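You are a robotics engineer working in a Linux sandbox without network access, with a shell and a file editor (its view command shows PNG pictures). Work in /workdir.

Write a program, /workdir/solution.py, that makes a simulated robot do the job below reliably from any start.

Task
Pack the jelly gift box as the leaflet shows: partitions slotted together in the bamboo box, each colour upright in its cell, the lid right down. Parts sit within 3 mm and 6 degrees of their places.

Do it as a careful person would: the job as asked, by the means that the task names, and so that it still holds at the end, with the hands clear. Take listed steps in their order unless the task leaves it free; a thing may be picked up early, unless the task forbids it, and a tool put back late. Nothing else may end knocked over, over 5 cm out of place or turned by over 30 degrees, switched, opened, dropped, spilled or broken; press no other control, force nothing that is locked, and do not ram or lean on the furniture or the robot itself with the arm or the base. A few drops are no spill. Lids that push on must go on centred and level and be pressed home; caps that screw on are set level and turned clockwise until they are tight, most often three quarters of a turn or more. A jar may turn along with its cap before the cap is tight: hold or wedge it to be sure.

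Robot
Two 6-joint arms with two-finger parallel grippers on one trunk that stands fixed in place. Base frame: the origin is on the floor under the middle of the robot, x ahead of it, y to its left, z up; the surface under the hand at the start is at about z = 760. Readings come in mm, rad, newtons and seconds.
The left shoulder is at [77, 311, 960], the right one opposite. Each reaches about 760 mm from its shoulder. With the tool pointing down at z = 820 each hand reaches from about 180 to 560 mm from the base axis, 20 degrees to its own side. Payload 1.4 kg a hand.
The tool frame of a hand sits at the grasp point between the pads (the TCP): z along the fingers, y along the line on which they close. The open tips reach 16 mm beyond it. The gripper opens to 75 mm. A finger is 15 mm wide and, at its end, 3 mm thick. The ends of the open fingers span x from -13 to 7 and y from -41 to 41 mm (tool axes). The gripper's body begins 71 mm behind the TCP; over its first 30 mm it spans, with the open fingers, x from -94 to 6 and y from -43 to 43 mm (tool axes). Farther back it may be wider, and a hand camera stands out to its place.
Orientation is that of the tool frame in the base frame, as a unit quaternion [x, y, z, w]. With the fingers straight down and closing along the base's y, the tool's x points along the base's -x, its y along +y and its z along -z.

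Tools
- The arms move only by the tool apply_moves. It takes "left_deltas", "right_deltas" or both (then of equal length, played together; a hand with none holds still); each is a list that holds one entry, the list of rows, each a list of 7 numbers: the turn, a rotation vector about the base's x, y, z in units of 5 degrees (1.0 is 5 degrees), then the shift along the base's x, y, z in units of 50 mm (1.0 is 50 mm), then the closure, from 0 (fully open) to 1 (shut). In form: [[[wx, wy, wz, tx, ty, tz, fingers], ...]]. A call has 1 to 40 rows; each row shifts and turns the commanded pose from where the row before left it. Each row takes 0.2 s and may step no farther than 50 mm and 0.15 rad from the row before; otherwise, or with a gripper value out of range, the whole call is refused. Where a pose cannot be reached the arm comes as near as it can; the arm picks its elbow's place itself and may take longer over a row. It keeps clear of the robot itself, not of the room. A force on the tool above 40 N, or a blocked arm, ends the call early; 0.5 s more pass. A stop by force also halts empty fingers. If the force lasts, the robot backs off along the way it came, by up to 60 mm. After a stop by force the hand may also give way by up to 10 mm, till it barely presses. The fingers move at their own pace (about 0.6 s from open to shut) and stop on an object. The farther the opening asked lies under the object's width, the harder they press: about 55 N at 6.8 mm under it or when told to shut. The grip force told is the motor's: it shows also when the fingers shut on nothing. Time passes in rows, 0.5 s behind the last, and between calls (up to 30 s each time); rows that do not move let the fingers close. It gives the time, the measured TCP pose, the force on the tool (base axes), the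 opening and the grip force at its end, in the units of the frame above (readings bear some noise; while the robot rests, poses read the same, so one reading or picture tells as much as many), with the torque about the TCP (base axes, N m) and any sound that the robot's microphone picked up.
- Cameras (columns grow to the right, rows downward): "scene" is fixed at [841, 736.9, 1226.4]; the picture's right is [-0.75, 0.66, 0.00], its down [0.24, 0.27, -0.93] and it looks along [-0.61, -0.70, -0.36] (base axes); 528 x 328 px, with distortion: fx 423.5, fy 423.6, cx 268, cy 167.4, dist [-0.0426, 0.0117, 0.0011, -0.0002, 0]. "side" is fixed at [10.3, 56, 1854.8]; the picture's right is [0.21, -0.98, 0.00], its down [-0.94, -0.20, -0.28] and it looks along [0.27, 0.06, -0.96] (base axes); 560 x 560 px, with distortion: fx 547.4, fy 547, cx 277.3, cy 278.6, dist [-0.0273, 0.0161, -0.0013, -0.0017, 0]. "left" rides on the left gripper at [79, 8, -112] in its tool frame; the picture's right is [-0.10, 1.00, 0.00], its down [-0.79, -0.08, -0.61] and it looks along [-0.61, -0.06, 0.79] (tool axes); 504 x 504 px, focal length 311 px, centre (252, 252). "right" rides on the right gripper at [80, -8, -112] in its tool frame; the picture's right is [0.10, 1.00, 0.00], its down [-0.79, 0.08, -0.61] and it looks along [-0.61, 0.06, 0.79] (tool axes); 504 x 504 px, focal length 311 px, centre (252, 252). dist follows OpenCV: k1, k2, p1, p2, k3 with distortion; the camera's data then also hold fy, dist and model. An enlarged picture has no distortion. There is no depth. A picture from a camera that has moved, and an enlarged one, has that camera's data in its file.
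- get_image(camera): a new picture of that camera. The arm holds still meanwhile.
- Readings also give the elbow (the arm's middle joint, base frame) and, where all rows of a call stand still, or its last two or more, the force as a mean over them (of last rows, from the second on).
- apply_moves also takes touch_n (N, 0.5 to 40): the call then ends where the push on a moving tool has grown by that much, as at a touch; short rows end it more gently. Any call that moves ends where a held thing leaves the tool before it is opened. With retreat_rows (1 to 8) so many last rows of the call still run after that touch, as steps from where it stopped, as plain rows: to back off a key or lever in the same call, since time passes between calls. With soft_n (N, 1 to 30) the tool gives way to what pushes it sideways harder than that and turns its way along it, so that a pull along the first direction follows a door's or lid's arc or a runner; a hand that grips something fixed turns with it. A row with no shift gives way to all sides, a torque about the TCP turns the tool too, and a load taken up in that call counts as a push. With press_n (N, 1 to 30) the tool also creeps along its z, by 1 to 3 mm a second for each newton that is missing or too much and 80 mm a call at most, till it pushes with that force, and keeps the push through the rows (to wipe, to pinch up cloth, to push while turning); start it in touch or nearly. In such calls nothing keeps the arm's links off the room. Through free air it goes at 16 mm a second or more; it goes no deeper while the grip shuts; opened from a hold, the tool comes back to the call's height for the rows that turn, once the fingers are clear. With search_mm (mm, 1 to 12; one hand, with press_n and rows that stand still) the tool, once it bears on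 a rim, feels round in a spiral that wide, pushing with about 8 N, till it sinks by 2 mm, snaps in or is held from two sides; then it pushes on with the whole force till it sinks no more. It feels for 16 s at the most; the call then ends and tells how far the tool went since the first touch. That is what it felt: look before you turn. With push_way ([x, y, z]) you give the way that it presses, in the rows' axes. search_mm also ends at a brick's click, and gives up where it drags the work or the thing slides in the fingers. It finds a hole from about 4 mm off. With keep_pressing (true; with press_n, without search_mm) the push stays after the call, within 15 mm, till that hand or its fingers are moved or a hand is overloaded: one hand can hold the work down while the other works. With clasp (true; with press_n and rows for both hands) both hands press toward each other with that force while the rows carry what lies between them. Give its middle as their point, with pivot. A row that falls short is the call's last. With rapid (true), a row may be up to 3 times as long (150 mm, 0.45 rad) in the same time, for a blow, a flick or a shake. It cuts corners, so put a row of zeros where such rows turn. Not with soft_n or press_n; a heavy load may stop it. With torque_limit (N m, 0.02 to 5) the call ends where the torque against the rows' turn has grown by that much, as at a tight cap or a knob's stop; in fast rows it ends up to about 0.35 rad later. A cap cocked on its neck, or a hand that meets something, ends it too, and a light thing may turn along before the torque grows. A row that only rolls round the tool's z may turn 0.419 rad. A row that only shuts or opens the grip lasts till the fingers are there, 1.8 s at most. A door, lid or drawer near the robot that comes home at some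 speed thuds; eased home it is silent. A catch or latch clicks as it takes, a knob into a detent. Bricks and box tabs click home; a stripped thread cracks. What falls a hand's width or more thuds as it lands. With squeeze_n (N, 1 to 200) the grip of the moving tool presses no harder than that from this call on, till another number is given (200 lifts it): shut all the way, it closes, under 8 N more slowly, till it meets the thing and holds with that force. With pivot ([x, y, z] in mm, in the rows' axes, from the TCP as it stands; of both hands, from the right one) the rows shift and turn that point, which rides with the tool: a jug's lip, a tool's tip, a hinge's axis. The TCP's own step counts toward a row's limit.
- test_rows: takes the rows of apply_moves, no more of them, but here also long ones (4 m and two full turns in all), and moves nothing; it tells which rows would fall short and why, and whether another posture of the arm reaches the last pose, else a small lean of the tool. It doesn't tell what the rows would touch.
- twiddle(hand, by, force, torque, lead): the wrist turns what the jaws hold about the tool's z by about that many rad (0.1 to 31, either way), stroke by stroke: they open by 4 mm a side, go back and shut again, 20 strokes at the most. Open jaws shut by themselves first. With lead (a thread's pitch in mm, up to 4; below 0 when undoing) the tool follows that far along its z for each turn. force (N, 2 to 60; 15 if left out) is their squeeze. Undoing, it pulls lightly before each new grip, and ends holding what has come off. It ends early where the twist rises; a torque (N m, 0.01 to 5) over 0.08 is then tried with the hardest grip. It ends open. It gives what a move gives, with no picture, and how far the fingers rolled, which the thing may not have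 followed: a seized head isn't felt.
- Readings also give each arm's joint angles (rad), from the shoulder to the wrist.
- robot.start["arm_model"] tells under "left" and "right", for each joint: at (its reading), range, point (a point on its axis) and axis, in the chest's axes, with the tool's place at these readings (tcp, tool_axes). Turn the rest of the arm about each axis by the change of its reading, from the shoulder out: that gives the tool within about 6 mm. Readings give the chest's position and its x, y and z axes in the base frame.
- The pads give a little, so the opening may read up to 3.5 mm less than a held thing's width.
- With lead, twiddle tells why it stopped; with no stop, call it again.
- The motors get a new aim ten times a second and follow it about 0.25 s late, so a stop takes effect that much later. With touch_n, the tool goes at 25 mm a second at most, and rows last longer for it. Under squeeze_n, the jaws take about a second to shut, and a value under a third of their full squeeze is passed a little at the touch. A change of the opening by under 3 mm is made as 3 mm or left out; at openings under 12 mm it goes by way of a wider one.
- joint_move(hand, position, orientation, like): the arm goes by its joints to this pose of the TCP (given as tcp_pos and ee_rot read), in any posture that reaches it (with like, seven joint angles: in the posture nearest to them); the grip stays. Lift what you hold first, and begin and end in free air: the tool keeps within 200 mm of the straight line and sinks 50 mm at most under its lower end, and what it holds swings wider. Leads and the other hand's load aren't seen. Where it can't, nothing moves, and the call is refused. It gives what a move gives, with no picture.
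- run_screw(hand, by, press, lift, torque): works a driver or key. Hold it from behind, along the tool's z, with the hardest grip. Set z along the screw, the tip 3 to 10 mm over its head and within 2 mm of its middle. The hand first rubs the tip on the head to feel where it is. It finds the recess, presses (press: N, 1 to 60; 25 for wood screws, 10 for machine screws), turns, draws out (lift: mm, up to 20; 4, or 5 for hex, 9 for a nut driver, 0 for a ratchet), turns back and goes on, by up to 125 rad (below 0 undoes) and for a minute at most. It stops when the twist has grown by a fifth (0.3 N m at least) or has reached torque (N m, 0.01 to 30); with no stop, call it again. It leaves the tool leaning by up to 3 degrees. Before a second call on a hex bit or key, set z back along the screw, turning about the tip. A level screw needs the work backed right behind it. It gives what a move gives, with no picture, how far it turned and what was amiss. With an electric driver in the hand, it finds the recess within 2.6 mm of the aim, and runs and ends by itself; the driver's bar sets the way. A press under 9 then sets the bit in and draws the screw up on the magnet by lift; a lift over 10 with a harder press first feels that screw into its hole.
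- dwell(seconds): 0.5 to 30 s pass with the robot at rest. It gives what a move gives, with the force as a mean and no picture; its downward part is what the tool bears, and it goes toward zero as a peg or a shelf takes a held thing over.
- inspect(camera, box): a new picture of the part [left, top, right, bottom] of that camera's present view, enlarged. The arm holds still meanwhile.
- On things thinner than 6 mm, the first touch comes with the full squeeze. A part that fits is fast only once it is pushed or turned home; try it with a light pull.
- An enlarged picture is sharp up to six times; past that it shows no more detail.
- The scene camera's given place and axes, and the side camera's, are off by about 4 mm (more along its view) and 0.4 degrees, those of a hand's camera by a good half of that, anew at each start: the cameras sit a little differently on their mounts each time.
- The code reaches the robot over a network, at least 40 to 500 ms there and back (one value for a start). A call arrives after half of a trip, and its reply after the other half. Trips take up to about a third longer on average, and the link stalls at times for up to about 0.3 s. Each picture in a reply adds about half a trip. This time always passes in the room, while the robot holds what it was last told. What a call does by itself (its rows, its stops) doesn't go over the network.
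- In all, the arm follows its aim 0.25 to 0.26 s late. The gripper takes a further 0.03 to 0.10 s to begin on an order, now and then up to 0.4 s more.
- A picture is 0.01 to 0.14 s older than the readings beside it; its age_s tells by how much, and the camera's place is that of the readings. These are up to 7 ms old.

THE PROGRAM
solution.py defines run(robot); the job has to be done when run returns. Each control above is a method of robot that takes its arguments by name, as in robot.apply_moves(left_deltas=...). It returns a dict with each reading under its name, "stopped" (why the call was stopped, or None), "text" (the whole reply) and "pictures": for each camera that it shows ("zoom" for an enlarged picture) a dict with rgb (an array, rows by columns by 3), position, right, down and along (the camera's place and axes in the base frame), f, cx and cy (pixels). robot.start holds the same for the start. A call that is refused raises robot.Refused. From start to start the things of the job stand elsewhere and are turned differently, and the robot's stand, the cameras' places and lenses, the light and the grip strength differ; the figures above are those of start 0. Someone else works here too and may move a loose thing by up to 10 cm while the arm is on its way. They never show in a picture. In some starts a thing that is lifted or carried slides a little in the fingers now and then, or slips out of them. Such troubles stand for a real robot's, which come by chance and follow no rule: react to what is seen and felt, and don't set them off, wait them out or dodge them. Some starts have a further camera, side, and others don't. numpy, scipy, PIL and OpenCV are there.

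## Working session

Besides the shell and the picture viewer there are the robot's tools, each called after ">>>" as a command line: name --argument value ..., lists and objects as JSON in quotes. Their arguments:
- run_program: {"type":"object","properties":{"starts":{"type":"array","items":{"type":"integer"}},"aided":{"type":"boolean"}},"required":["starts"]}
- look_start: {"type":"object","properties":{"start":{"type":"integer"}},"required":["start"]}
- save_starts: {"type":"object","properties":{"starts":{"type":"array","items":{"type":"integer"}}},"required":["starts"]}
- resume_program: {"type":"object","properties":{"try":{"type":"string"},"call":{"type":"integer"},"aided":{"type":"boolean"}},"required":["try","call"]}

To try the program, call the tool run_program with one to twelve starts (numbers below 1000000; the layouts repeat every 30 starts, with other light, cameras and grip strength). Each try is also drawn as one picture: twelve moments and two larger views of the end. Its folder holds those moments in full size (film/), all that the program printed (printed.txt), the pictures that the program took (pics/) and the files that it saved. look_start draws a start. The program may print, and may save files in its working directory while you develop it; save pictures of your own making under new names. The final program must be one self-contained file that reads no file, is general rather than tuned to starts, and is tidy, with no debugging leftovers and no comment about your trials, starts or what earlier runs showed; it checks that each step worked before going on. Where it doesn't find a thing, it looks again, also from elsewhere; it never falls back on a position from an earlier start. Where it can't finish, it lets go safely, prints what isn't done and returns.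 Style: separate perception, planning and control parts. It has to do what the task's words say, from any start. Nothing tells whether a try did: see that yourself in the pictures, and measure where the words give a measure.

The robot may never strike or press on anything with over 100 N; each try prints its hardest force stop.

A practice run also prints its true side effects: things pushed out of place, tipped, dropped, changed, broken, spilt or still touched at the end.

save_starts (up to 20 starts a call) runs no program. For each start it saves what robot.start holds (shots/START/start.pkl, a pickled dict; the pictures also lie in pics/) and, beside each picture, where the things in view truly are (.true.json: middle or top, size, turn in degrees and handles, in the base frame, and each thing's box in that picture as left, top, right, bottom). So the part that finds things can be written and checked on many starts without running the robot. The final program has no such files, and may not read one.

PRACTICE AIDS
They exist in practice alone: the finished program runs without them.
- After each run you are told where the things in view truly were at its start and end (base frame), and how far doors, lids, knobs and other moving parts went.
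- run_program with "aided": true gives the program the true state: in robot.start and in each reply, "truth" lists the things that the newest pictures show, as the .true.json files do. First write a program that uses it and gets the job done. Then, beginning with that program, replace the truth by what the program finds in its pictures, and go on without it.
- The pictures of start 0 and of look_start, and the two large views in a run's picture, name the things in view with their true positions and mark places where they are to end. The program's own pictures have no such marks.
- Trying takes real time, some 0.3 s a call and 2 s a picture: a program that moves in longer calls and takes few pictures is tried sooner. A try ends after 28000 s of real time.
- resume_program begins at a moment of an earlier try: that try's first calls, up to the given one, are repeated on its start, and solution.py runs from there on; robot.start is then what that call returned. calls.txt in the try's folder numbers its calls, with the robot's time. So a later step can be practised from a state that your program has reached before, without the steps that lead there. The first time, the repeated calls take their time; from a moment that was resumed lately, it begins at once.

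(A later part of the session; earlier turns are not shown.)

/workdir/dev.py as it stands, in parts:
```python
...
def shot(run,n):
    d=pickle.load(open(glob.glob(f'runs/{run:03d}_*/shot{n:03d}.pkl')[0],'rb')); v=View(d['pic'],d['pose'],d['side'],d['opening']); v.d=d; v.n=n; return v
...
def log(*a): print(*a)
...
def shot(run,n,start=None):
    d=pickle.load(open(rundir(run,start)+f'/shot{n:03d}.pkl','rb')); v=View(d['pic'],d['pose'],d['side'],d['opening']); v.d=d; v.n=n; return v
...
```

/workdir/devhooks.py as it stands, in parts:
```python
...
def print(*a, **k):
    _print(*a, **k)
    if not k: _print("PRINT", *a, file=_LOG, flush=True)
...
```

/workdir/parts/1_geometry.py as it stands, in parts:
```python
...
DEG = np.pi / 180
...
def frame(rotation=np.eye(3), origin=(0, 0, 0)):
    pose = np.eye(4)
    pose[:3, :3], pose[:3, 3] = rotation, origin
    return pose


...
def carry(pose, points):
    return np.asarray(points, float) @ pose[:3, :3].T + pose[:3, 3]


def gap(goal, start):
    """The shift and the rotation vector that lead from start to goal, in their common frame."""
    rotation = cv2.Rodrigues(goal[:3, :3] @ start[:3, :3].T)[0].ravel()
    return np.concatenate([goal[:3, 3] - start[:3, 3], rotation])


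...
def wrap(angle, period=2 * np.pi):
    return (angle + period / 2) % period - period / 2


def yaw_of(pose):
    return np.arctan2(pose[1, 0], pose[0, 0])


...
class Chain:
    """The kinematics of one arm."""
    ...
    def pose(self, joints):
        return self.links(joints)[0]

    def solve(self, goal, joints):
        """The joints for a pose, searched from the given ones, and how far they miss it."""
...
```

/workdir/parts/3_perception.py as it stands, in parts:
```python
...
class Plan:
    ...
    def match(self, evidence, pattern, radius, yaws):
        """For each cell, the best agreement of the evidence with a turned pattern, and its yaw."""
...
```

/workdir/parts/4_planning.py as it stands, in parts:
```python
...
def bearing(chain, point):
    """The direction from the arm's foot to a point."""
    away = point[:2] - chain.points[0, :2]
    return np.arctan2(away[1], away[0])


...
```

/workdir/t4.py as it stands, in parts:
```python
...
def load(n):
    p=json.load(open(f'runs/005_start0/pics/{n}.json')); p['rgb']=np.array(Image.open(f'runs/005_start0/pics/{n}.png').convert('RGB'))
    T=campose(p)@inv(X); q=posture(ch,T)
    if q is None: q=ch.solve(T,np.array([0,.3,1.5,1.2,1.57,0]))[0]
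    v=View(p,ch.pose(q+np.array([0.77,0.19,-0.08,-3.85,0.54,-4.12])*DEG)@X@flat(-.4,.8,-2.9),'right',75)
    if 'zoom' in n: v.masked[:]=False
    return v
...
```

View /workdir/v/a.png

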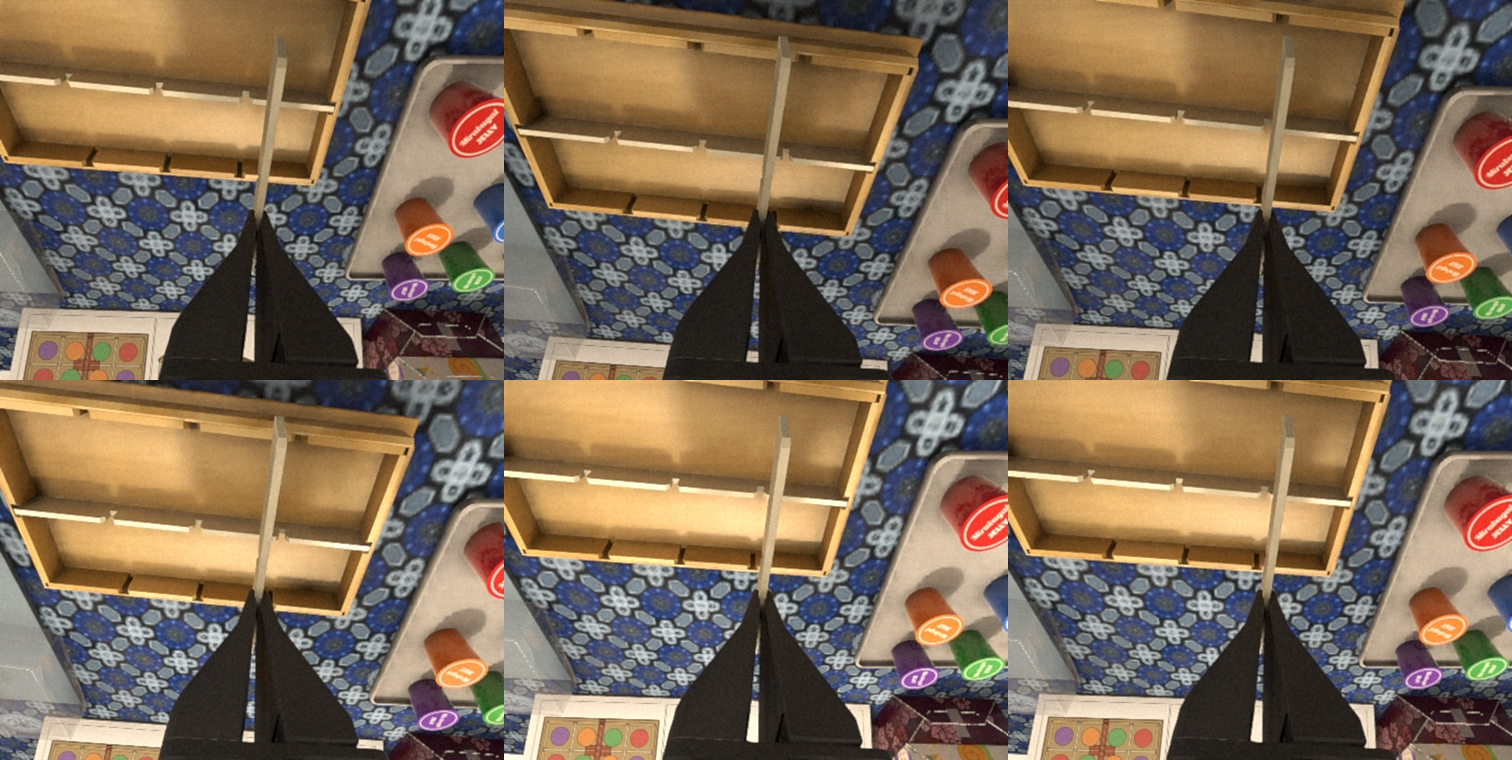

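```bash
cd /workdir && cat > solution.py <<'EOF'
import numpy as np, cv2
np.set_printoptions(precision=3,suppress=True,linewidth=200)
def run(robot):
    P=[]
    for i in range(10):
        r=robot.get_image(camera="right"); q=r["pictures"]["right"]; P.append(q)
        print(r["text"][:0],q["position"],q["along"],q["age_s"],[t["centre"] for t in r["truth"] if t["name"]=="short partition" and t["centre"][2]>800])
    g=lambda q: cv2.cvtColor(q["rgb"],cv2.COLOR_RGB2GRAY)[:200].astype(np.float32)
    for q in P: print(np.round(cv2.phaseCorrelate(g(P[-1]),g(q))[0],1))
EOF
```

```text
(no output)
```

>>> resume_program --try "022_start7" --call 118 --aided true

```text
start 7: the program ran to its end; ended at 264 s after 10 calls; force stops 0; side effects: jb short1 is still touched; picture: runs/024_start7/film.png
truly, at the start (base frame, mm): bamboo box middle [500.0, 0.0, 773.0], turned -90.0 degrees; jelly cup middle [370.0, 327.0, 783.0], turned -86.0 degrees; jelly cup middle [374.0, 260.0, 783.0], turned -46.0 degrees; jelly cup middle [370.0, 188.0, 783.0], turned 159.0 degrees; jelly cup middle [437.0, 331.0, 783.0], turned 34.0 degrees; jelly cup middle [460.0, 201.0, 783.0], turned -110.0 degrees; jelly cup middle [504.0, 336.0, 783.0], turned 154.0 degrees; jelly cup middle [508.0, 269.0, 783.0], turned -166.0 degrees; jelly cup middle [526.0, 216.0, 783.0], turned 13.0 degrees; long partition middle [428.0, -270.0, 777.0], turned -90.0 degrees; short partition middle [326.0, -270.0, 777.0], turned -90.0 degrees; short partition middle [360.0, -270.0, 777.0], turned -90.0 degrees; short partition middle [394.0, -270.0, 777.0], turned -90.0 degrees; clear lid middle [537.0, -252.0, 799.0], turned 85.0 degrees; partition board middle [455.0, -270.0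, 767.0], turned -90.0 degrees; blue jelly cup middle [441.0, 264.0, 783.0], turned 74.0 degrees
truly, at the end (base frame, mm): bamboo box middle [368.0, -4.0, 773.0], turned -91.0 degrees; jelly cup middle [370.0, 327.0, 783.0], turned -86.0 degrees; jelly cup middle [374.0, 260.0, 783.0], turned -46.0 degrees; jelly cup middle [370.0, 188.0, 783.0], turned 159.0 degrees; jelly cup middle [437.0, 331.0, 783.0], turned 34.0 degrees; jelly cup middle [460.0, 201.0, 783.0], turned -110.0 degrees; jelly cup middle [504.0, 336.0, 783.0], turned 154.0 degrees; jelly cup middle [508.0, 269.0, 783.0], turned -166.0 degrees; jelly cup middle [526.0, 216.0, 783.0], turned 13.0 degrees; long partition middle [368.0, -4.0, 776.0], turned -91.0 degrees; short partition middle [326.0, -270.0, 777.0], turned -90.0 degrees; short partition middle [369.0, 49.0, 859.0], turned 179.0 degrees; short partition middle [394.0, -270.0, 777.0], turned -90.0 degrees; clear lid middle [537.0, -252.0, 799.0], turned 85.0 degrees; blue jelly cup middle [441.0, 264.0, 783.0], turned 74.0 degrees; jelly tray middle [441.0, 264.0, 766.0], turned -86.0 degrees
 [303.6  34.9 984.3] [ 0.686  0.058 -0.725] 0.029 [[355.0, 35.0, 842.0]]
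 [303.1  34.9 984.5] [ 0.684  0.056 -0.727] 0.036 [[357.0, 37.0, 845.0]]
 [302.7  34.1 983.5] [ 0.681  0.053 -0.73 ] 0.023 [[358.0, 37.0, 845.0]]
 [302.3  33.7 982.7] [ 0.679  0.051 -0.732] 0.031 [[360.0, 40.0, 848.0]]
 [302.6  34.2 984. ] [ 0.683  0.054 -0.729] 0.041 [[363.0, 43.0, 852.0]]
 [302.8  34.3 984.2] [ 0.683  0.055 -0.728] 0.038 [[366.0, 46.0, 855.0]]
 [302.8  34.3 984.3] [ 0.684  0.055 -0.728] 0.025 [[368.0, 48.0, 858.0]]
 [303.4  35.  985.2] [ 0.687  0.058 -0.725] 0.046 [[369.0, 49.0, 859.0]]
 [303.4  35.  985.2] [ 0.687  0.058 -0.725] 0.043 [[369.0, 49.0, 859.0]]
 [303.4  35.  985.2] [ 0.687  0.058 -0.724] 0.04 [[369.0, 49.0, 859.0]]
[ 4.5 93.5]
[ 1.5 85. ]
[-0.9 60.9]
[-0.6 53.1]
[15.5 24. ]
[ 8.2 12.9]
[3.4 5. ]
[0.4 0.6]
[0. 0.]
[0. 0.]
```

```bash
cd /workdir && cat > s3.py <<'EOF'
import re,glob,numpy as np
np.set_printoptions(precision=1,suppress=True)
for st in (1,3,5,6,7,8,16,19):
    L=open(f'runs/022_start{st}/log.txt').read().split('=====',1)[1]
    R=[]
    for l in L.splitlines():
        m=re.match(r'\s+#(\d+) BOX \[(.*?)\] (\S+) (\d+) err \[(.*?)\]',l)
        if m: R.append((int(m[1]),float(m[3]),np.array(m[5].split(),float),np.array(m[2].split(),float)))
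    E=np.array([r[2] for r in R]); med=np.median(E,0); d=np.linalg.norm(E-med,axis=1)
    print(st,len(R),'median',med,'dev pct50/90/max %.1f %.1f %.1f'%(np.median(d),np.percentile(d,90),d.max()),'min support %.2f'%min(r[1] for r in R),'max tilt %.1f'%max(np.abs(r[3][3:5]).max() for r in R),[(r[0],r[1],r[2]-med) for r,x in zip(R,d) if x>5 or r[1]<.8])
EOF
python s3.py; python - <<'EOF'
import pickle
d=pickle.load(open('/workdir/start0/start.pkl','rb')) if __import__('os').path.exists('/workdir/start0/start.pkl') else pickle.load(open(sorted(__import__('glob').glob('/workdir/shots/*/start.pkl'))[0],'rb'))
print(d['arm_model']['right'])
EOF
```

```text
1 40 median [-4.  -6.5  0.8] dev pct50/90/max 1.4 2.6 3.3 min support 0.98 max tilt 0.4 []
3 69 median [-13.1 -10.3   0.7] dev pct50/90/max 1.5 3.0 12.8 min support 0.95 max tilt 0.4 [(26, 1.0, array([3.7, 3.8, 0.7])), (33, 1.0, array([9.2, 7.1, 5.3])), (37, 1.0, array([7.2, 4.8, 4.4])), (123, 0.96, array([3.7, 2.6, 2.3]))]
5 82 median [ 7.7 -0.4  0.2] dev pct50/90/max 1.6 2.6 3.5 min support 0.93 max tilt 0.3 []
6 58 median [-4.2  0.2  0.9] dev pct50/90/max 1.1 1.8 2.2 min support 0.91 max tilt 0.4 []
7 64 median [ 8.5 18.7  0.2] dev pct50/90/max 1.2 2.1 9.0 min support 0.14 max tilt 0.5 [(39, 0.14, array([ 0.1,  8.9, -1.2]))]
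8 63 median [4.1 5.6 0.3] dev pct50/90/max 1.0 1.6 2.0 min support 0.93 max tilt 0.4 []
16 13 median [ 2.2  0.  -0.4] dev pct50/90/max 0.6 1.1 2.1 min support 0.99 max tilt 0.3 []
19 35 median [0.4 1.8 0.4] dev pct50/90/max 1.0 1.3 1.6 min support 0.96 max tilt 0.5 []
{'at': [0.52639, 0.2426, 0.0, 1.55858, 1.35507, 1.5804, 0.51976], 'range': [[-2.58309, 3.01942], [-1.53589, 2.05949], [0.0, 0.0], [0.03491, 3.05433], [-1.53589, 1.53589], [0.03491, 3.10669], [-2.05949, 2.05949]], 'point': [[60.0, -300.0, -40.9], [77.3, -289.9, 0.0], [77.3, -289.9, 0.0], [132.1, -258.1, 256.3], [350.2, -131.4, 258.7], [383.4, -112.1, 184.2], [349.0, -132.5, 149.5]], 'axis': [[0.0, 0.0, 1.0], [-0.5024, 0.8646, 0.0], [0.0, 0.0, 0.0], [-0.5024, 0.8646, 0.0], [-0.5024, 0.8646, 0.0], [-0.8645, -0.5023, 0.0147], [-0.0079, -0.0157, -0.9998]], 'slides': [False, False, False, False, False, False, False], 'tcp': [303.9, -134.8, 18.8], 'tool_axes': [[-0.9999, -0.0065, 0.008], [-0.0067, 0.9999, -0.0157], [-0.0079, -0.0157, -0.9998]]}
```

```bash
cd /workdir && cat > s4.py <<'EOF'
from dev import *
import re
S=pickle.load(open(sorted(glob.glob('/workdir/shots/*/start.pkl'))[0],'rb')); ch={s:Chain(S,s) for s in('left','right')}
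for st in (3,7,5,1):
    L=open(f'runs/022_start{st}/log.txt').read().split('=====',1)[1]
    R=[]
    for l in L.splitlines():
        m=re.match(r'\s+#(\d+) BOX \[(.*?)\] (\S+) (\d+) err \[(.*?)\]',l)
        if m: R.append((int(m[1]),np.array(m[5].split(),float)))
    med=np.median([r[1] for r in R],0); rows=[]
    for n,e in R:
        v=shot(22,n,st); side=v.d['side']; T=v.d['tool']; c=ch[side]
        sw=bearing(c,T[:3,3]); q=c.solve(T,np.array([sw,.7,1.2,1.,1.57,wrap(sw-yaw_of(T)+np.pi)]))[0]
        rows.append((q[2],n,side,q,e-med,v.d['errors'][:6]/DEG))
    print('start',st,[r[5] for r in rows if r[2]=='right'][0])
    for r in sorted(rows,key=lambda r:r[0])[:12]: print('  ',r[1],r[2],r[3],r[4])
for n in (127,130,133):
    v=shot(22,n,7); T=v.d['tool']; c=ch['right']; sw=bearing(c,T[:3,3]); print(n,c.solve(T,np.array([sw,.7,1.2,1.,1.57,wrap(sw-yaw_of(T)+np.pi)]))[0])
EOF
python s4.py
```

```text
start 3 [-2.24  0.91 -0.51  6.21 -0.63  1.29]
   92 left [ 0.56  1.26  0.5   1.18  1.56 -0.01] [ 1.3 -1.1  1.4]
   33 right [ 0.6   1.11  0.51  1.36  1.34 -1.02] [9.2 7.1 5.3]
   81 left [0.7  1.1  0.51 1.27 1.57 0.  ] [ 0.7 -1.3  0.6]
   91 left [ 0.56  1.23  0.54  1.15  1.56 -0.01] [ 0.2 -0.8  0.1]
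   93 left [0.56 1.24 0.56 1.13 1.57 0.  ] [ 0.4 -0.3 -0.2]
   89 left [ 0.56  1.22  0.57  1.14  1.56 -0.01] [ 1.  -0.7  1.1]
   87 left [ 0.56  1.12  0.59  1.16  1.56 -0.01] [ 0.3 -0.4 -0.1]
   123 right [0.64 0.91 0.6  1.39 1.71 0.56] [3.7 2.6 2.3]
   90 left [ 0.56  1.21  0.62  1.1   1.56 -0.01] [-0.3 -1.1 -0.3]
   26 right [ 0.6   1.03  0.67  1.2   1.19 -0.99] [3.7 3.8 0.7]
   120 right [0.6  1.03 0.68 1.23 1.7  0.53] [3.4 1.8 0.6]
   45 left [ 0.7   1.1   0.68  0.83  1.56 -0.01] [ 1.3 -0.8  0.6]
start 7 [ 1.93  0.61 -0.42 -4.17 -0.78  2.64]
   39 right [0.8  1.06 0.63 1.34 1.65 0.77] [ 0.1  8.9 -1.2]
   41 right [0.8  1.08 0.63 1.34 1.65 0.77] [2.6 2.3 0.8]
   42 right [0.8  1.09 0.79 1.17 1.66 0.77] [0.6 1.8 0.2]
   48 right [0.7  1.   0.79 1.35 1.57 0.67] [1.  0.6 0.1]
   43 right [0.81 1.07 0.83 1.15 1.65 0.77] [0.7 1.5 0.2]
   71 left [0.81 0.9  0.88 1.08 1.57 0.  ] [1.8 0.4 0.7]
   49 right [0.7  1.01 0.95 1.18 1.57 0.67] [ 0.   0.5 -0.8]
   50 right [0.7  1.01 0.96 1.17 1.57 0.66] [-0.2  0.8 -0.9]
   51 right [0.7  1.01 0.96 1.17 1.57 0.67] [ 0.2  0.4 -0.7]
   44 right [ 0.86  0.85  1.01  1.09  1.4  -0.72] [0.6 1.8 0.5]
   63 left [ 0.81  0.88  1.04  0.95  1.58 -0.01] [1.2 0.  0.9]
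   40 right [0.78 0.56 1.1  1.32 1.59 0.  ] [-0.5 -0.2  0.2]
start 5 [ 0.58 -0.16  0.68 -3.07  0.82 -1.49]
   113 left [0.79 1.1  0.52 1.27 1.57 0.  ] [ 1.8   1.   -0.25]
   100 left [ 0.93  1.11  0.6   1.17  1.56 -0.  ] [ 0.3  -0.7   0.95]
   76 left [ 0.99  1.09  0.69  0.93  1.56 -0.  ] [ 0.7  -0.2   1.45]
   108 left [ 0.79  1.06  0.7   1.13  1.56 -0.  ] [ 0.8   0.6  -0.25]
   86 left [ 0.99  1.01  0.73  0.95  1.58 -0.  ] [ 1.   -0.6   1.95]
   102 left [0.93 1.12 0.76 1.01 1.57 0.  ] [-0.1  -0.9   0.75]
   103 left [0.93 1.14 0.76 0.99 1.56 0.  ] [-0.7  -1.7   0.45]
   101 left [0.93 1.12 0.77 1.   1.57 0.  ] [-0.1  -0.9   0.75]
   72 left [ 0.91  0.99  0.79  0.83  1.57 -0.  ] [0.6  0.   1.05]
   81 left [0.98 1.11 0.82 0.77 1.57 0.01] [-0.7  -0.7   1.25]
   80 left [0.99 1.11 0.82 0.77 1.57 0.01] [-0.5  -1.1   2.35]
   77 left [ 0.98  1.11  0.83  0.76  1.56 -0.  ] [-0.6  -0.5   1.55]
start 1 [-1.84  0.19  0.48  2.03 -1.45  0.5 ]
   64 left [ 0.79  1.12  0.58  1.17  1.56 -0.  ] [1.1  0.45 0.6 ]
   22 right [0.64 1.06 0.69 1.38 1.57 0.63] [ 0.6   2.45 -0.4 ]
   48 left [ 0.86  1.01  0.81  0.88  1.57 -0.  ] [ 1.   -0.35  0.7 ]
   60 left [ 0.94  0.94  0.83  1.02  1.58 -0.  ] [ 1.7  -1.45  1.7 ]
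   66 left [ 0.79  1.09  0.84  0.96  1.57 -0.  ] [-0.1  -0.65  0.  ]
   67 left [ 0.79  1.1   0.85  0.94  1.57 -0.  ] [-0.2  -0.95  0.  ]
   23 right [0.64 1.06 0.85 1.23 1.57 0.63] [ 0.8   2.65 -0.7 ]
   52 left [0.86 0.95 0.85 0.91 1.57 0.01] [ 1.6  -0.05  1.4 ]
   65 left [ 0.79  1.08  0.86  0.95  1.56 -0.  ] [ 0.   -0.65  0.3 ]
   68 left [ 0.8   0.91  0.89  1.    1.57 -0.  ] [1.3  0.05 0.9 ]
   50 left [ 0.86  1.06  0.91  0.73  1.57 -0.  ] [ 0.6  -0.45  0.6 ]
   49 left [ 0.86  1.07  0.91  0.74  1.57 -0.  ] [ 0.7  -0.65  0.7 ]
127 [0.15 1.12 0.53 1.37 1.6  0.19]
130 [0.16 1.11 0.54 1.36 1.61 0.2 ]
133 [0.17 0.96 0.81 1.14 1.62 0.2 ]
```

```bash
cd /workdir && cat parts/1_geometry.py > solution.py && cat >> solution.py <<'EOF'
np.set_printoptions(precision=3,suppress=True,linewidth=200)
def run(robot):
    import pickle
    S=robot.start
    ch=Chain(S if "arm_model" in S else pickle.load(open("/workdir/shots/7/start.pkl","rb")),"right"); ch.limits=ch.limits*0+[-9,9]
    q=np.array(S["right_joint angles"])[Chain.JOINTS]
    robot.dwell(seconds=2)
    def err(tag):
        r=robot.get_image(camera="right"); p=r["pictures"]["right"]
        cam=frame(np.c_[p["right"],p["down"],p["along"]],p["position"])
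        c=[t["centre"] for t in r["truth"] if t["name"]=="short partition" and t["centre"][2]>800][0]
        if not L: L.append(carry(inv(cam),c))
        return (c-carry(cam,L[0])).round(0)
    L=[]; err("")
    def go(dq,n,tag):
        nonlocal q
        rows=[]
        for i in range(n):
            s=gap(ch.pose(q+np.array(dq)*(i+1)/n),ch.pose(q+np.array(dq)*i/n)); rows.append(np.r_[s[3:]/(5*DEG),s[:3]/50,1].tolist())
        q=q+dq; r=robot.apply_moves(right_deltas=[rows]); e=err(tag); r2=robot.dwell(seconds=1)
        print(tag,np.array(r["right_joint angles"])[Chain.JOINTS],q,e,err(tag),r["time_s"],r["stopped"])
    go([0,0,0,-.3,0,0],4,"wrist back")
    go([0,.1,-.25,.15,0,0],3,"elbow .38")
    go([0,-.1,.25,-.15,0,0],2,"back")
    go([0,-.35,.5,-.15,0,0],5,"elbow 1.1")
    go([0,0,0,.45,0,0],5,"wrist 1.41")
    go([0,0,0,.1,0,0],2,"wrist 1.51")
    go([0,0,0,-.1,0,0],2,"wrist 1.41")
    go([0,.35,-.5,0,0,0],5,"home")
    go([0,0,-.1,.1,0,0],3,"up")
    go([0,0,.1,-.1,0,0],2,"down")
EOF
ls shots
```

```text
0
1
10
11
12
13
14
15
16
17
18
19
2
3
4
5
6
7
8
9
```

>>> resume_program --try "022_start7" --call 118 --aided true

```text
start 7: the program ran to its end; ended at 296 s after 42 calls; force stops 0; side effects: jb short1 is still touched; picture: runs/025_start7/film.png
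truly, at the start (base frame, mm): bamboo box middle [500.0, 0.0, 773.0], turned -90.0 degrees; jelly cup middle [370.0, 327.0, 783.0], turned -86.0 degrees; jelly cup middle [374.0, 260.0, 783.0], turned -46.0 degrees; jelly cup middle [370.0, 188.0, 783.0], turned 159.0 degrees; jelly cup middle [437.0, 331.0, 783.0], turned 34.0 degrees; jelly cup middle [460.0, 201.0, 783.0], turned -110.0 degrees; jelly cup middle [504.0, 336.0, 783.0], turned 154.0 degrees; jelly cup middle [508.0, 269.0, 783.0], turned -166.0 degrees; jelly cup middle [526.0, 216.0, 783.0], turned 13.0 degrees; long partition middle [428.0, -270.0, 777.0], turned -90.0 degrees; short partition middle [326.0, -270.0, 777.0], turned -90.0 degrees; short partition middle [360.0, -270.0, 777.0], turned -90.0 degrees; short partition middle [394.0, -270.0, 777.0], turned -90.0 degrees; clear lid middle [537.0, -252.0, 799.0], turned 85.0 degrees; partition board middle [455.0, -270.0, 767.0], turned -90.0 degrees; blue jelly cup middle [441.0, 264.0, 783.0], turned 74.0 degrees
truly, at the end (base frame, mm): bamboo box middle [368.0, -4.0, 773.0], turned -91.0 degrees; jelly cup middle [370.0, 327.0, 783.0], turned -86.0 degrees; jelly cup middle [374.0, 260.0, 783.0], turned -46.0 degrees; jelly cup middle [370.0, 188.0, 783.0], turned 159.0 degrees; jelly cup middle [437.0, 331.0, 783.0], turned 34.0 degrees; jelly cup middle [460.0, 201.0, 783.0], turned -110.0 degrees; jelly cup middle [504.0, 336.0, 783.0], turned 154.0 degrees; jelly cup middle [508.0, 269.0, 783.0], turned -166.0 degrees; jelly cup middle [526.0, 216.0, 783.0], turned 13.0 degrees; long partition middle [368.0, -4.0, 776.0], turned -91.0 degrees; short partition middle [326.0, -270.0, 777.0], turned -90.0 degrees; short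 partition middle [364.0, 48.0, 857.0], turned 179.0 degrees; short partition middle [394.0, -270.0, 777.0], turned -90.0 degrees; clear lid middle [537.0, -252.0, 799.0], turned 85.0 degrees; blue jelly cup middle [441.0, 264.0, 783.0], turned 74.0 degrees; jelly tray middle [441.0, 264.0, 766.0], turned -86.0 degrees
wrist back [0.775 1.056 0.62  1.133 1.674 0.735] [0.771 1.045 0.639 1.103 1.67  0.726] [-1. -1.  6.] [-1. -1.  6.] 267.0 None
elbow .38 [0.773 1.203 0.298 1.325 1.674 0.733] [0.771 1.145 0.389 1.253 1.67  0.726] [13. 15. 34.] [-2. -1.  9.] 270.1 None
back [0.771 1.066 0.607 1.115 1.674 0.733] [0.771 1.045 0.639 1.103 1.67  0.726] [-25. -23. -16.] [-12. -11.  -9.] 272.8 None
elbow 1.1 [0.77  0.726 1.148 0.958 1.674 0.73 ] [0.771 0.695 1.139 0.953 1.67  0.726] [-12. -11. -11.] [1. 2. 6.] 276.2 None
wrist 1.41 [0.775 0.717 1.145 1.403 1.682 0.73 ] [0.771 0.695 1.139 1.403 1.67  0.726] [ 3.  5. -2.] [ 3.  5. -2.] 279.7 None
wrist 1.51 [0.775 0.717 1.143 1.501 1.682 0.728] [0.771 0.695 1.139 1.503 1.67  0.726] [ 3.  5. -4.] [ 3.  5. -5.] 282.6 None
wrist 1.41 [0.775 0.717 1.143 1.41  1.681 0.73 ] [0.771 0.695 1.139 1.403 1.67  0.726] [ 2.  5. -2.] [ 3.  5. -2.] 285.4 None
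home [0.775 1.059 0.625 1.442 1.679 0.737] [0.771 1.045 0.639 1.403 1.67  0.726] [ 7. 10. 10.] [-1.  2. -0.] 288.8 None
up [0.777 1.091 0.499 1.518 1.679 0.735] [0.771 1.045 0.539 1.503 1.67  0.726] [-2.  1. -2.] [-1.  0. -1.] 291.8 None
down [0.775 1.056 0.62  1.438 1.679 0.737] [0.771 1.045 0.639 1.403 1.67  0.726] [-2.  0. -1.] [-1.  2. -1.] 294.6 None
```

```bash
cd /workdir && python - <<'EOF'
s=open('solution.py').read()
s=s[:s.index('    go([0,0,0,-.3')]+'''    d=np.array([0,-.35,.5,-.15,0,0])
    go([0,0,0,-.2,0,0],4,"wrist back")
    for n in (5,8,14):
        go(d,n,"in %d"%n); robot.dwell(seconds=2); go(-d,n,"out %d"%n); robot.dwell(seconds=2)
    go(d,14,"in"); robot.dwell(seconds=2)
    go(d*.7,4,"in more"); robot.dwell(seconds=2); go(-d*.7,4,"out more");robot.dwell(seconds=2)
    go(-d,14,"out"); robot.dwell(seconds=2)
    go(-d*.4,10,"far out slowly"); robot.dwell(seconds=2); go(d*.4,10,"in slowly")
'''
open('solution.py','w').write(s)
EOF
```

```text
(no output)
```

>>> resume_program --try "022_start7" --call 118 --aided true

```text
start 7: the program ran to its end; ended at 348 s after 65 calls; force stops 0; side effects: jb short1 is still touched; picture: runs/026_start7/film.png
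truly, at the start (base frame, mm): bamboo box middle [500.0, 0.0, 773.0], turned -90.0 degrees; jelly cup middle [370.0, 327.0, 783.0], turned -86.0 degrees; jelly cup middle [374.0, 260.0, 783.0], turned -46.0 degrees; jelly cup middle [370.0, 188.0, 783.0], turned 159.0 degrees; jelly cup middle [437.0, 331.0, 783.0], turned 34.0 degrees; jelly cup middle [460.0, 201.0, 783.0], turned -110.0 degrees; jelly cup middle [504.0, 336.0, 783.0], turned 154.0 degrees; jelly cup middle [508.0, 269.0, 783.0], turned -166.0 degrees; jelly cup middle [526.0, 216.0, 783.0], turned 13.0 degrees; long partition middle [428.0, -270.0, 777.0], turned -90.0 degrees; short partition middle [326.0, -270.0, 777.0], turned -90.0 degrees; short partition middle [360.0, -270.0, 777.0], turned -90.0 degrees; short partition middle [394.0, -270.0, 777.0], turned -90.0 degrees; clear lid middle [537.0, -252.0, 799.0], turned 85.0 degrees; partition board middle [455.0, -270.0, 767.0], turned -90.0 degrees; blue jelly cup middle [441.0, 264.0, 783.0], turned 74.0 degrees
truly, at the end (base frame, mm): bamboo box middle [368.0, -4.0, 773.0], turned -91.0 degrees; jelly cup middle [370.0, 327.0, 783.0], turned -86.0 degrees; jelly cup middle [374.0, 260.0, 783.0], turned -46.0 degrees; jelly cup middle [370.0, 188.0, 783.0], turned 159.0 degrees; jelly cup middle [437.0, 331.0, 783.0], turned 34.0 degrees; jelly cup middle [460.0, 201.0, 783.0], turned -110.0 degrees; jelly cup middle [504.0, 336.0, 783.0], turned 154.0 degrees; jelly cup middle [508.0, 269.0, 783.0], turned -166.0 degrees; jelly cup middle [526.0, 216.0, 783.0], turned 13.0 degrees; long partition middle [368.0, -4.0, 776.0], turned -91.0 degrees; short partition middle [326.0, -270.0, 777.0], turned -90.0 degrees; short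 partition middle [401.0, 85.0, 850.0], turned 179.0 degrees; short partition middle [394.0, -270.0, 777.0], turned -90.0 degrees; clear lid middle [537.0, -252.0, 799.0], turned 85.0 degrees; blue jelly cup middle [441.0, 264.0, 783.0], turned 74.0 degrees; jelly tray middle [441.0, 264.0, 766.0], turned -86.0 degrees
wrist back [0.773 1.063 0.607 1.237 1.672 0.731] [0.771 1.045 0.639 1.203 1.67  0.726] [-1. -1.  4.] [-1. -1.  4.] 267.0 None
in 5 [0.773 0.731 1.136 1.07  1.67  0.728] [0.771 0.695 1.139 1.053 1.67  0.726] [-8. -7. -7.] [2. 2. 5.] 270.4 None
out 5 [0.773 1.052 0.616 1.237 1.672 0.731] [0.771 1.045 0.639 1.203 1.67  0.726] [ 6. 10. 17.] [-1.  1.  4.] 276.4 None
in 8 [0.771 0.733 1.114 1.073 1.67  0.728] [0.771 0.695 1.139 1.053 1.67  0.726] [1. 3. 5.] [1. 4. 5.] 283.0 None
out 8 [0.773 1.049 0.616 1.229 1.672 0.731] [0.771 1.045 0.639 1.203 1.67  0.726] [0. 2. 6.] [-1.  1.  5.] 289.6 None
in 14 [0.771 0.731 1.117 1.077 1.672 0.728] [0.771 0.695 1.139 1.053 1.67  0.726] [2. 3. 5.] [2. 3. 5.] 297.5 None
out 14 [0.775 1.065 0.586 1.241 1.672 0.731] [0.771 1.045 0.639 1.203 1.67  0.726] [-2.  1.  4.] [-2.  1.  4.] 305.3 None
in [0.773 0.733 1.119 1.073 1.672 0.728] [0.771 0.695 1.139 1.053 1.67  0.726] [2. 3. 6.] [2. 3. 6.] 313.1 None
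in more [0.773 0.487 1.466 0.969 1.672 0.726] [0.771 0.45  1.489 0.948 1.67  0.726] [2. 3. 6.] [2. 3. 6.] 318.9 None
out more [0.773 0.7   1.136 1.066 1.672 0.73 ] [0.771 0.695 1.139 1.053 1.67  0.726] [0. 4. 6.] [0. 3. 6.] 324.7 None
out [0.777 1.059 0.597 1.236 1.674 0.733] [0.771 1.045 0.639 1.203 1.67  0.726] [-3.  1.  4.] [-3.  2.  4.] 332.5 None
far out slowly [0.775 1.251 0.344 1.346 1.674 0.733] [0.771 1.185 0.439 1.263 1.67  0.726] [ 9. 13. 32.] [-11.  -8.   1.] 339.5 None
in slowly [0.775 1.072 0.632 1.218 1.674 0.733] [0.771 1.045 0.639 1.203 1.67  0.726] [-21. -19. -22.] [-3.  0.  3.] 346.5 None
```

```bash
cd /workdir && ls runs/022_start5 | grep -v shot; ls runs/022_start5/film | head -20; ls runs/022_start5/pics | tail -5; python rep.py 22 | cut -c1-900 | grep -v "^start\(2\|4\|12\|18\) "; python - <<'EOF'
import pickle
d=pickle.load(open('/workdir/runs/022_start5/shot152.pkl','rb'))
for t in d['truth']: print(t)
EOF
```

```text
calls.txt
film
film.png
fits.pkl
log.txt
pics
printed.txt
solution.py
00_0s.png
01_39s.png
02_73s.png
03_125s.png
04_183s.png
05_262s.png
06_326s.png
07_451s.png
08_618s.png
09_806s.png
10_894s.png
11_1011s.png
522_right.png
527_right.json
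527_right.png
532_right.json
532_right.png
start1 108 pics cal66:0.95 |lon 0.0/0.9 |sho 0.2/0.8 |sho 0.1/0.4 |sho <short is not where it was> |sho1 <short is not where it was> |sho2 <short is not where it was> |sho3 <short is not where it was> |sho4 0.2/0.9 |red 1.1/0.0 |pur (slid [ 2.3  0.1  1.   0.2 -2.5 -0. ]) 0.4/0.1 |gre 1.7/0.1 |ora 1.3/0.1 |ora 1.7/0.1 |gre 1.1/0.1 |pur <purple cup is not where it was> |pur1 <purple cup is not where it was> |pur2 <purple cup is not where it was> |pur3 <purple cup is not where it was> |pur4 <purple cup is not where it was> |pur5 <purple cup is not where it was> |pur6 <purple cup is not where it was> |pur7 <purple cup is not where it was> <Stopped: purple cup could not be packed>
start3 124 pics cal66:0.97 |lon 0.1/1.2 |sho 0.2/0.6 |sho 0.1/1.0 |sho 0.2/1.0 |red 0.7/0.0 |pur (slid [-2.4 -0.1 -0.   0.   0.   0. ]) 1.3/0.0 |gre 0.5/0.0 |ora 0.9/0.1 |ora (slid [ 2.2  0.2  0.3  0.3 -3.2 -0. ]) 0.3/0.0 |gre 0.6/0.1 |pur 0.4/0.1 |red 1.3/0.1 |lid 1.4/1.0
start5 153 pics cal65:0.89 [box pinched 6.6] cal66:1.14 |lon 0.0/1.1 |sho 0.0/0.7 |sho 0.1/0.4 |sho 0.1/0.9 |red 1.6/0.1 |pur 1.4/0.1 |gre 1.5/0.1 |ora 0.4/0.0 |ora 2.0/0.1 |gre 1.4/0.1 |pur 1.1/0.1 |red 1.3/0.1 |lid <lid is not seen in hand> |lid1 <lid is not seen in hand> |lid2 <lid is not seen in hand> |lid3 <lid is not seen in hand> |lid4 <lid is not seen in hand> |lid5 0.3/1.9
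     moved: #014 bamboo box [-155.    5.    0.]
start6 127 pics cal66:0.88 [box pinched 6.4] cal66:0.99 |lon 0.0/1.1 |sho (slid [ 2.2  0.7 -0.1 -0.  -0.  -0. ]) 0.2/0.6 |sho 0.1/1.0 |sho 0.1/1.0 |red 0.9/0.0 |pur 0.6/0.0 |gre 0.9/0.1 |ora 1.1/0.0 |ora 1.5/0.1 |gre 0.7/0.1 |pur 0.4/0.1 |red 0.3/0.0 |lid 1.6/0.9
     moved: #015 bamboo box [-144.  -21.    0.]
start7 170 pics cal66:1.00 [box pinched 6.5] cal66:1.20 |lon 0.1/1.1 |sho <short is not seen in hand> |sho1 <box was not where it had been> |sho2 0.1/0.7 |sho 0.1/0.7 |sho 0.1/0.9 |red 0.7/0.1 |pur 1.9/0.1 |gre 0.9/0.1 |ora 1.8/0.1 |ora 1.4/0.1 |gre 1.3/0.0 |pur 1.5/0.1 |red 1.2/0.0 |lid <lid is not where it was> |lid1 <lid is not where it was> |lid2 <lid is not in box> |lid3 <no lid was found within reach> |lid4 <no lid was found within reach> |lid5 <no lid was found within reach> |lid6 <no lid was found within reach> |lid7 <no lid was found within reach> <Stopped: lid could not be packed>
     moved: #015 bamboo box [-133.   -5.    0.]
start8 137 pics cal66:0.89 [box pinched 6.6] cal66:0.93 |lon <long is not where it was> |lon1 <long is not where it was> |lon2 0.1/1.1 |sho 0.2/1.0 |sho 0.0/0.6 |sho 0.2/0.6 |red 1.7/0.1 |pur 0.7/0.1 |gre 0.7/0.1 |ora 0.4/0.1 |ora 1.7/0.1 |gre 1.2/0.1 |pur 1.3/0.2 |red 0.2/0.2 |lid 1.5/1.3
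     moved: #015 bamboo box [-65.   1.   0.]
     moved: #015 bamboo box [-133.   -4.    0.]
start16 64 pics cal66:0.93 [box pinched 6.6] cal66:1.06 |lon 0.1/1.2 |sho 0.1/0.5 |sho 0.1/1.0 |sho 0.1/0.1 |red <red cup is not seen in hand> |red1 <red cup is not seen in hand> |red2 <red cup is not seen in hand> |red3 <red cup is not seen in hand> |red4 <red cup is not seen in hand> |red5 <red cup is not seen in hand> |red6 <red cup is not seen in hand> |red7 <red cup is not seen in hand> <Stopped: red cup could not be packed>
     moved: #015 bamboo box [-51.   8.   0.]
     moved: #014 clear lid [-28.  14.   0.]; #015 bamboo box [-155.  -11.    0.]
start19 85 pics cal66:0.78 |lon 0.1/0.9 |sho 0.1/0.5 |sho 0.2/0.9 |sho 0.1/0.6 |red 1.4/0.1 |pur (slid [-2.4 -0.3 -0.  -0.   0.1 -0. ]) 1.3/0.0 |gre 1.2/0.1 |ora <orange cup is not where it was> |ora1 <orange cup is not where it was> |ora2 <orange cup is not where it was> |ora3 <orange cup is not where it was> |ora4 <orange cup is not where it was> |ora5 <orange cup is not where it was> |ora6 <orange cup is not where it was> |ora7 <orange cup is not where it was> <Stopped: orange cup could not be packed>
{'name': 'bamboo box', 'centre': [395.0, -99.0, 773.0], 'size': [230.0, 126.0, 27.0], 'yaw': -89.0, 'tilt': 0, 'foot_top_z': [760.0, 787.0]}
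{'name': 'jelly cup', 'centre': [419.0, -72.0, 784.0], 'size': [35.0, 35.0, 38.0], 'yaw': -112.0, 'tilt': 0, 'foot_top_z': [765.0, 803.0]}
{'name': 'jelly cup', 'centre': [419.0, -21.0, 784.0], 'size': [35.0, 35.0, 38.0], 'yaw': -67.0, 'tilt': 0, 'foot_top_z': [765.0, 803.0]}
{'name': 'jelly cup', 'centre': [422.0, -178.0, 784.0], 'size': [35.0, 35.0, 38.0], 'yaw': -30.0, 'tilt': 0, 'foot_top_z': [765.0, 803.0]}
{'name': 'jelly cup', 'centre': [368.0, -73.0, 784.0], 'size': [35.0, 35.0, 38.0], 'yaw': 149.0, 'tilt': 0, 'foot_top_z': [765.0, 803.0]}
{'name': 'jelly cup', 'centre': [369.0, -126.0, 784.0], 'size': [35.0, 35.0, 38.0], 'yaw': 90.0, 'tilt': 0, 'foot_top_z': [765.0, 803.0]}
{'name': 'jelly cup', 'centre': [367.0, -21.0, 784.0], 'size': [35.0, 35.0, 38.0], 'yaw': 115.0, 'tilt': 0, 'foot_top_z': [765.0, 803.0]}
{'name': 'jelly cup', 'centre': [421.0, -126.0, 784.0], 'size': [35.0, 35.0, 38.0], 'yaw': 10.0, 'tilt': 0, 'foot_top_z': [765.0, 803.0]}
{'name': 'jelly cup', 'centre': [369.0, -179.0, 784.0], 'size': [35.0, 35.0, 38.0], 'yaw': -161.0, 'tilt': 0, 'foot_top_z': [765.0, 803.0]}
{'name': 'long partition', 'centre': [396.0, -99.0, 776.0], 'size': [211.0, 3.0, 22.0], 'yaw': 91.0, 'tilt': 0, 'foot_top_z': [765.0, 787.0]}
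{'name': 'short partition', 'centre': [396.0, -151.0, 776.0], 'size': [107.0, 3.0, 22.0], 'yaw': 0.0, 'tilt': 0, 'foot_top_z': [765.0, 787.0]}
{'name': 'short partition', 'centre': [395.0, -47.0, 776.0], 'size': [107.0, 3.0, 22.0], 'yaw': 1.0, 'tilt': 0, 'foot_top_z': [765.0, 787.0]}
{'name': 'short partition', 'centre': [396.0, -99.0, 776.0], 'size': [107.0, 3.0, 22.0], 'yaw': 1.0, 'tilt': 0, 'foot_top_z': [765.0, 787.0]}
{'name': 'clear lid', 'centre': [397.0, -99.0, 798.0], 'size': [228.0, 124.0, 67.0], 'yaw': -89.0, 'tilt': 0, 'foot_top_z': [765.0, 832.0]}
{'name': 'blue jelly cup', 'centre': [484.0, 157.0, 783.0], 'size': [35.0, 35.0, 38.0], 'yaw': 73.0, 'tilt': 0, 'foot_top_z': [764.0, 802.0]}
{'name': 'jelly tray', 'centre': [484.0, 157.0, 766.0], 'size': [210.0, 210.0, 12.0], 'yaw': -87.0, 'tilt': 0, 'foot_top_z': [760.0, 772.0]}
```

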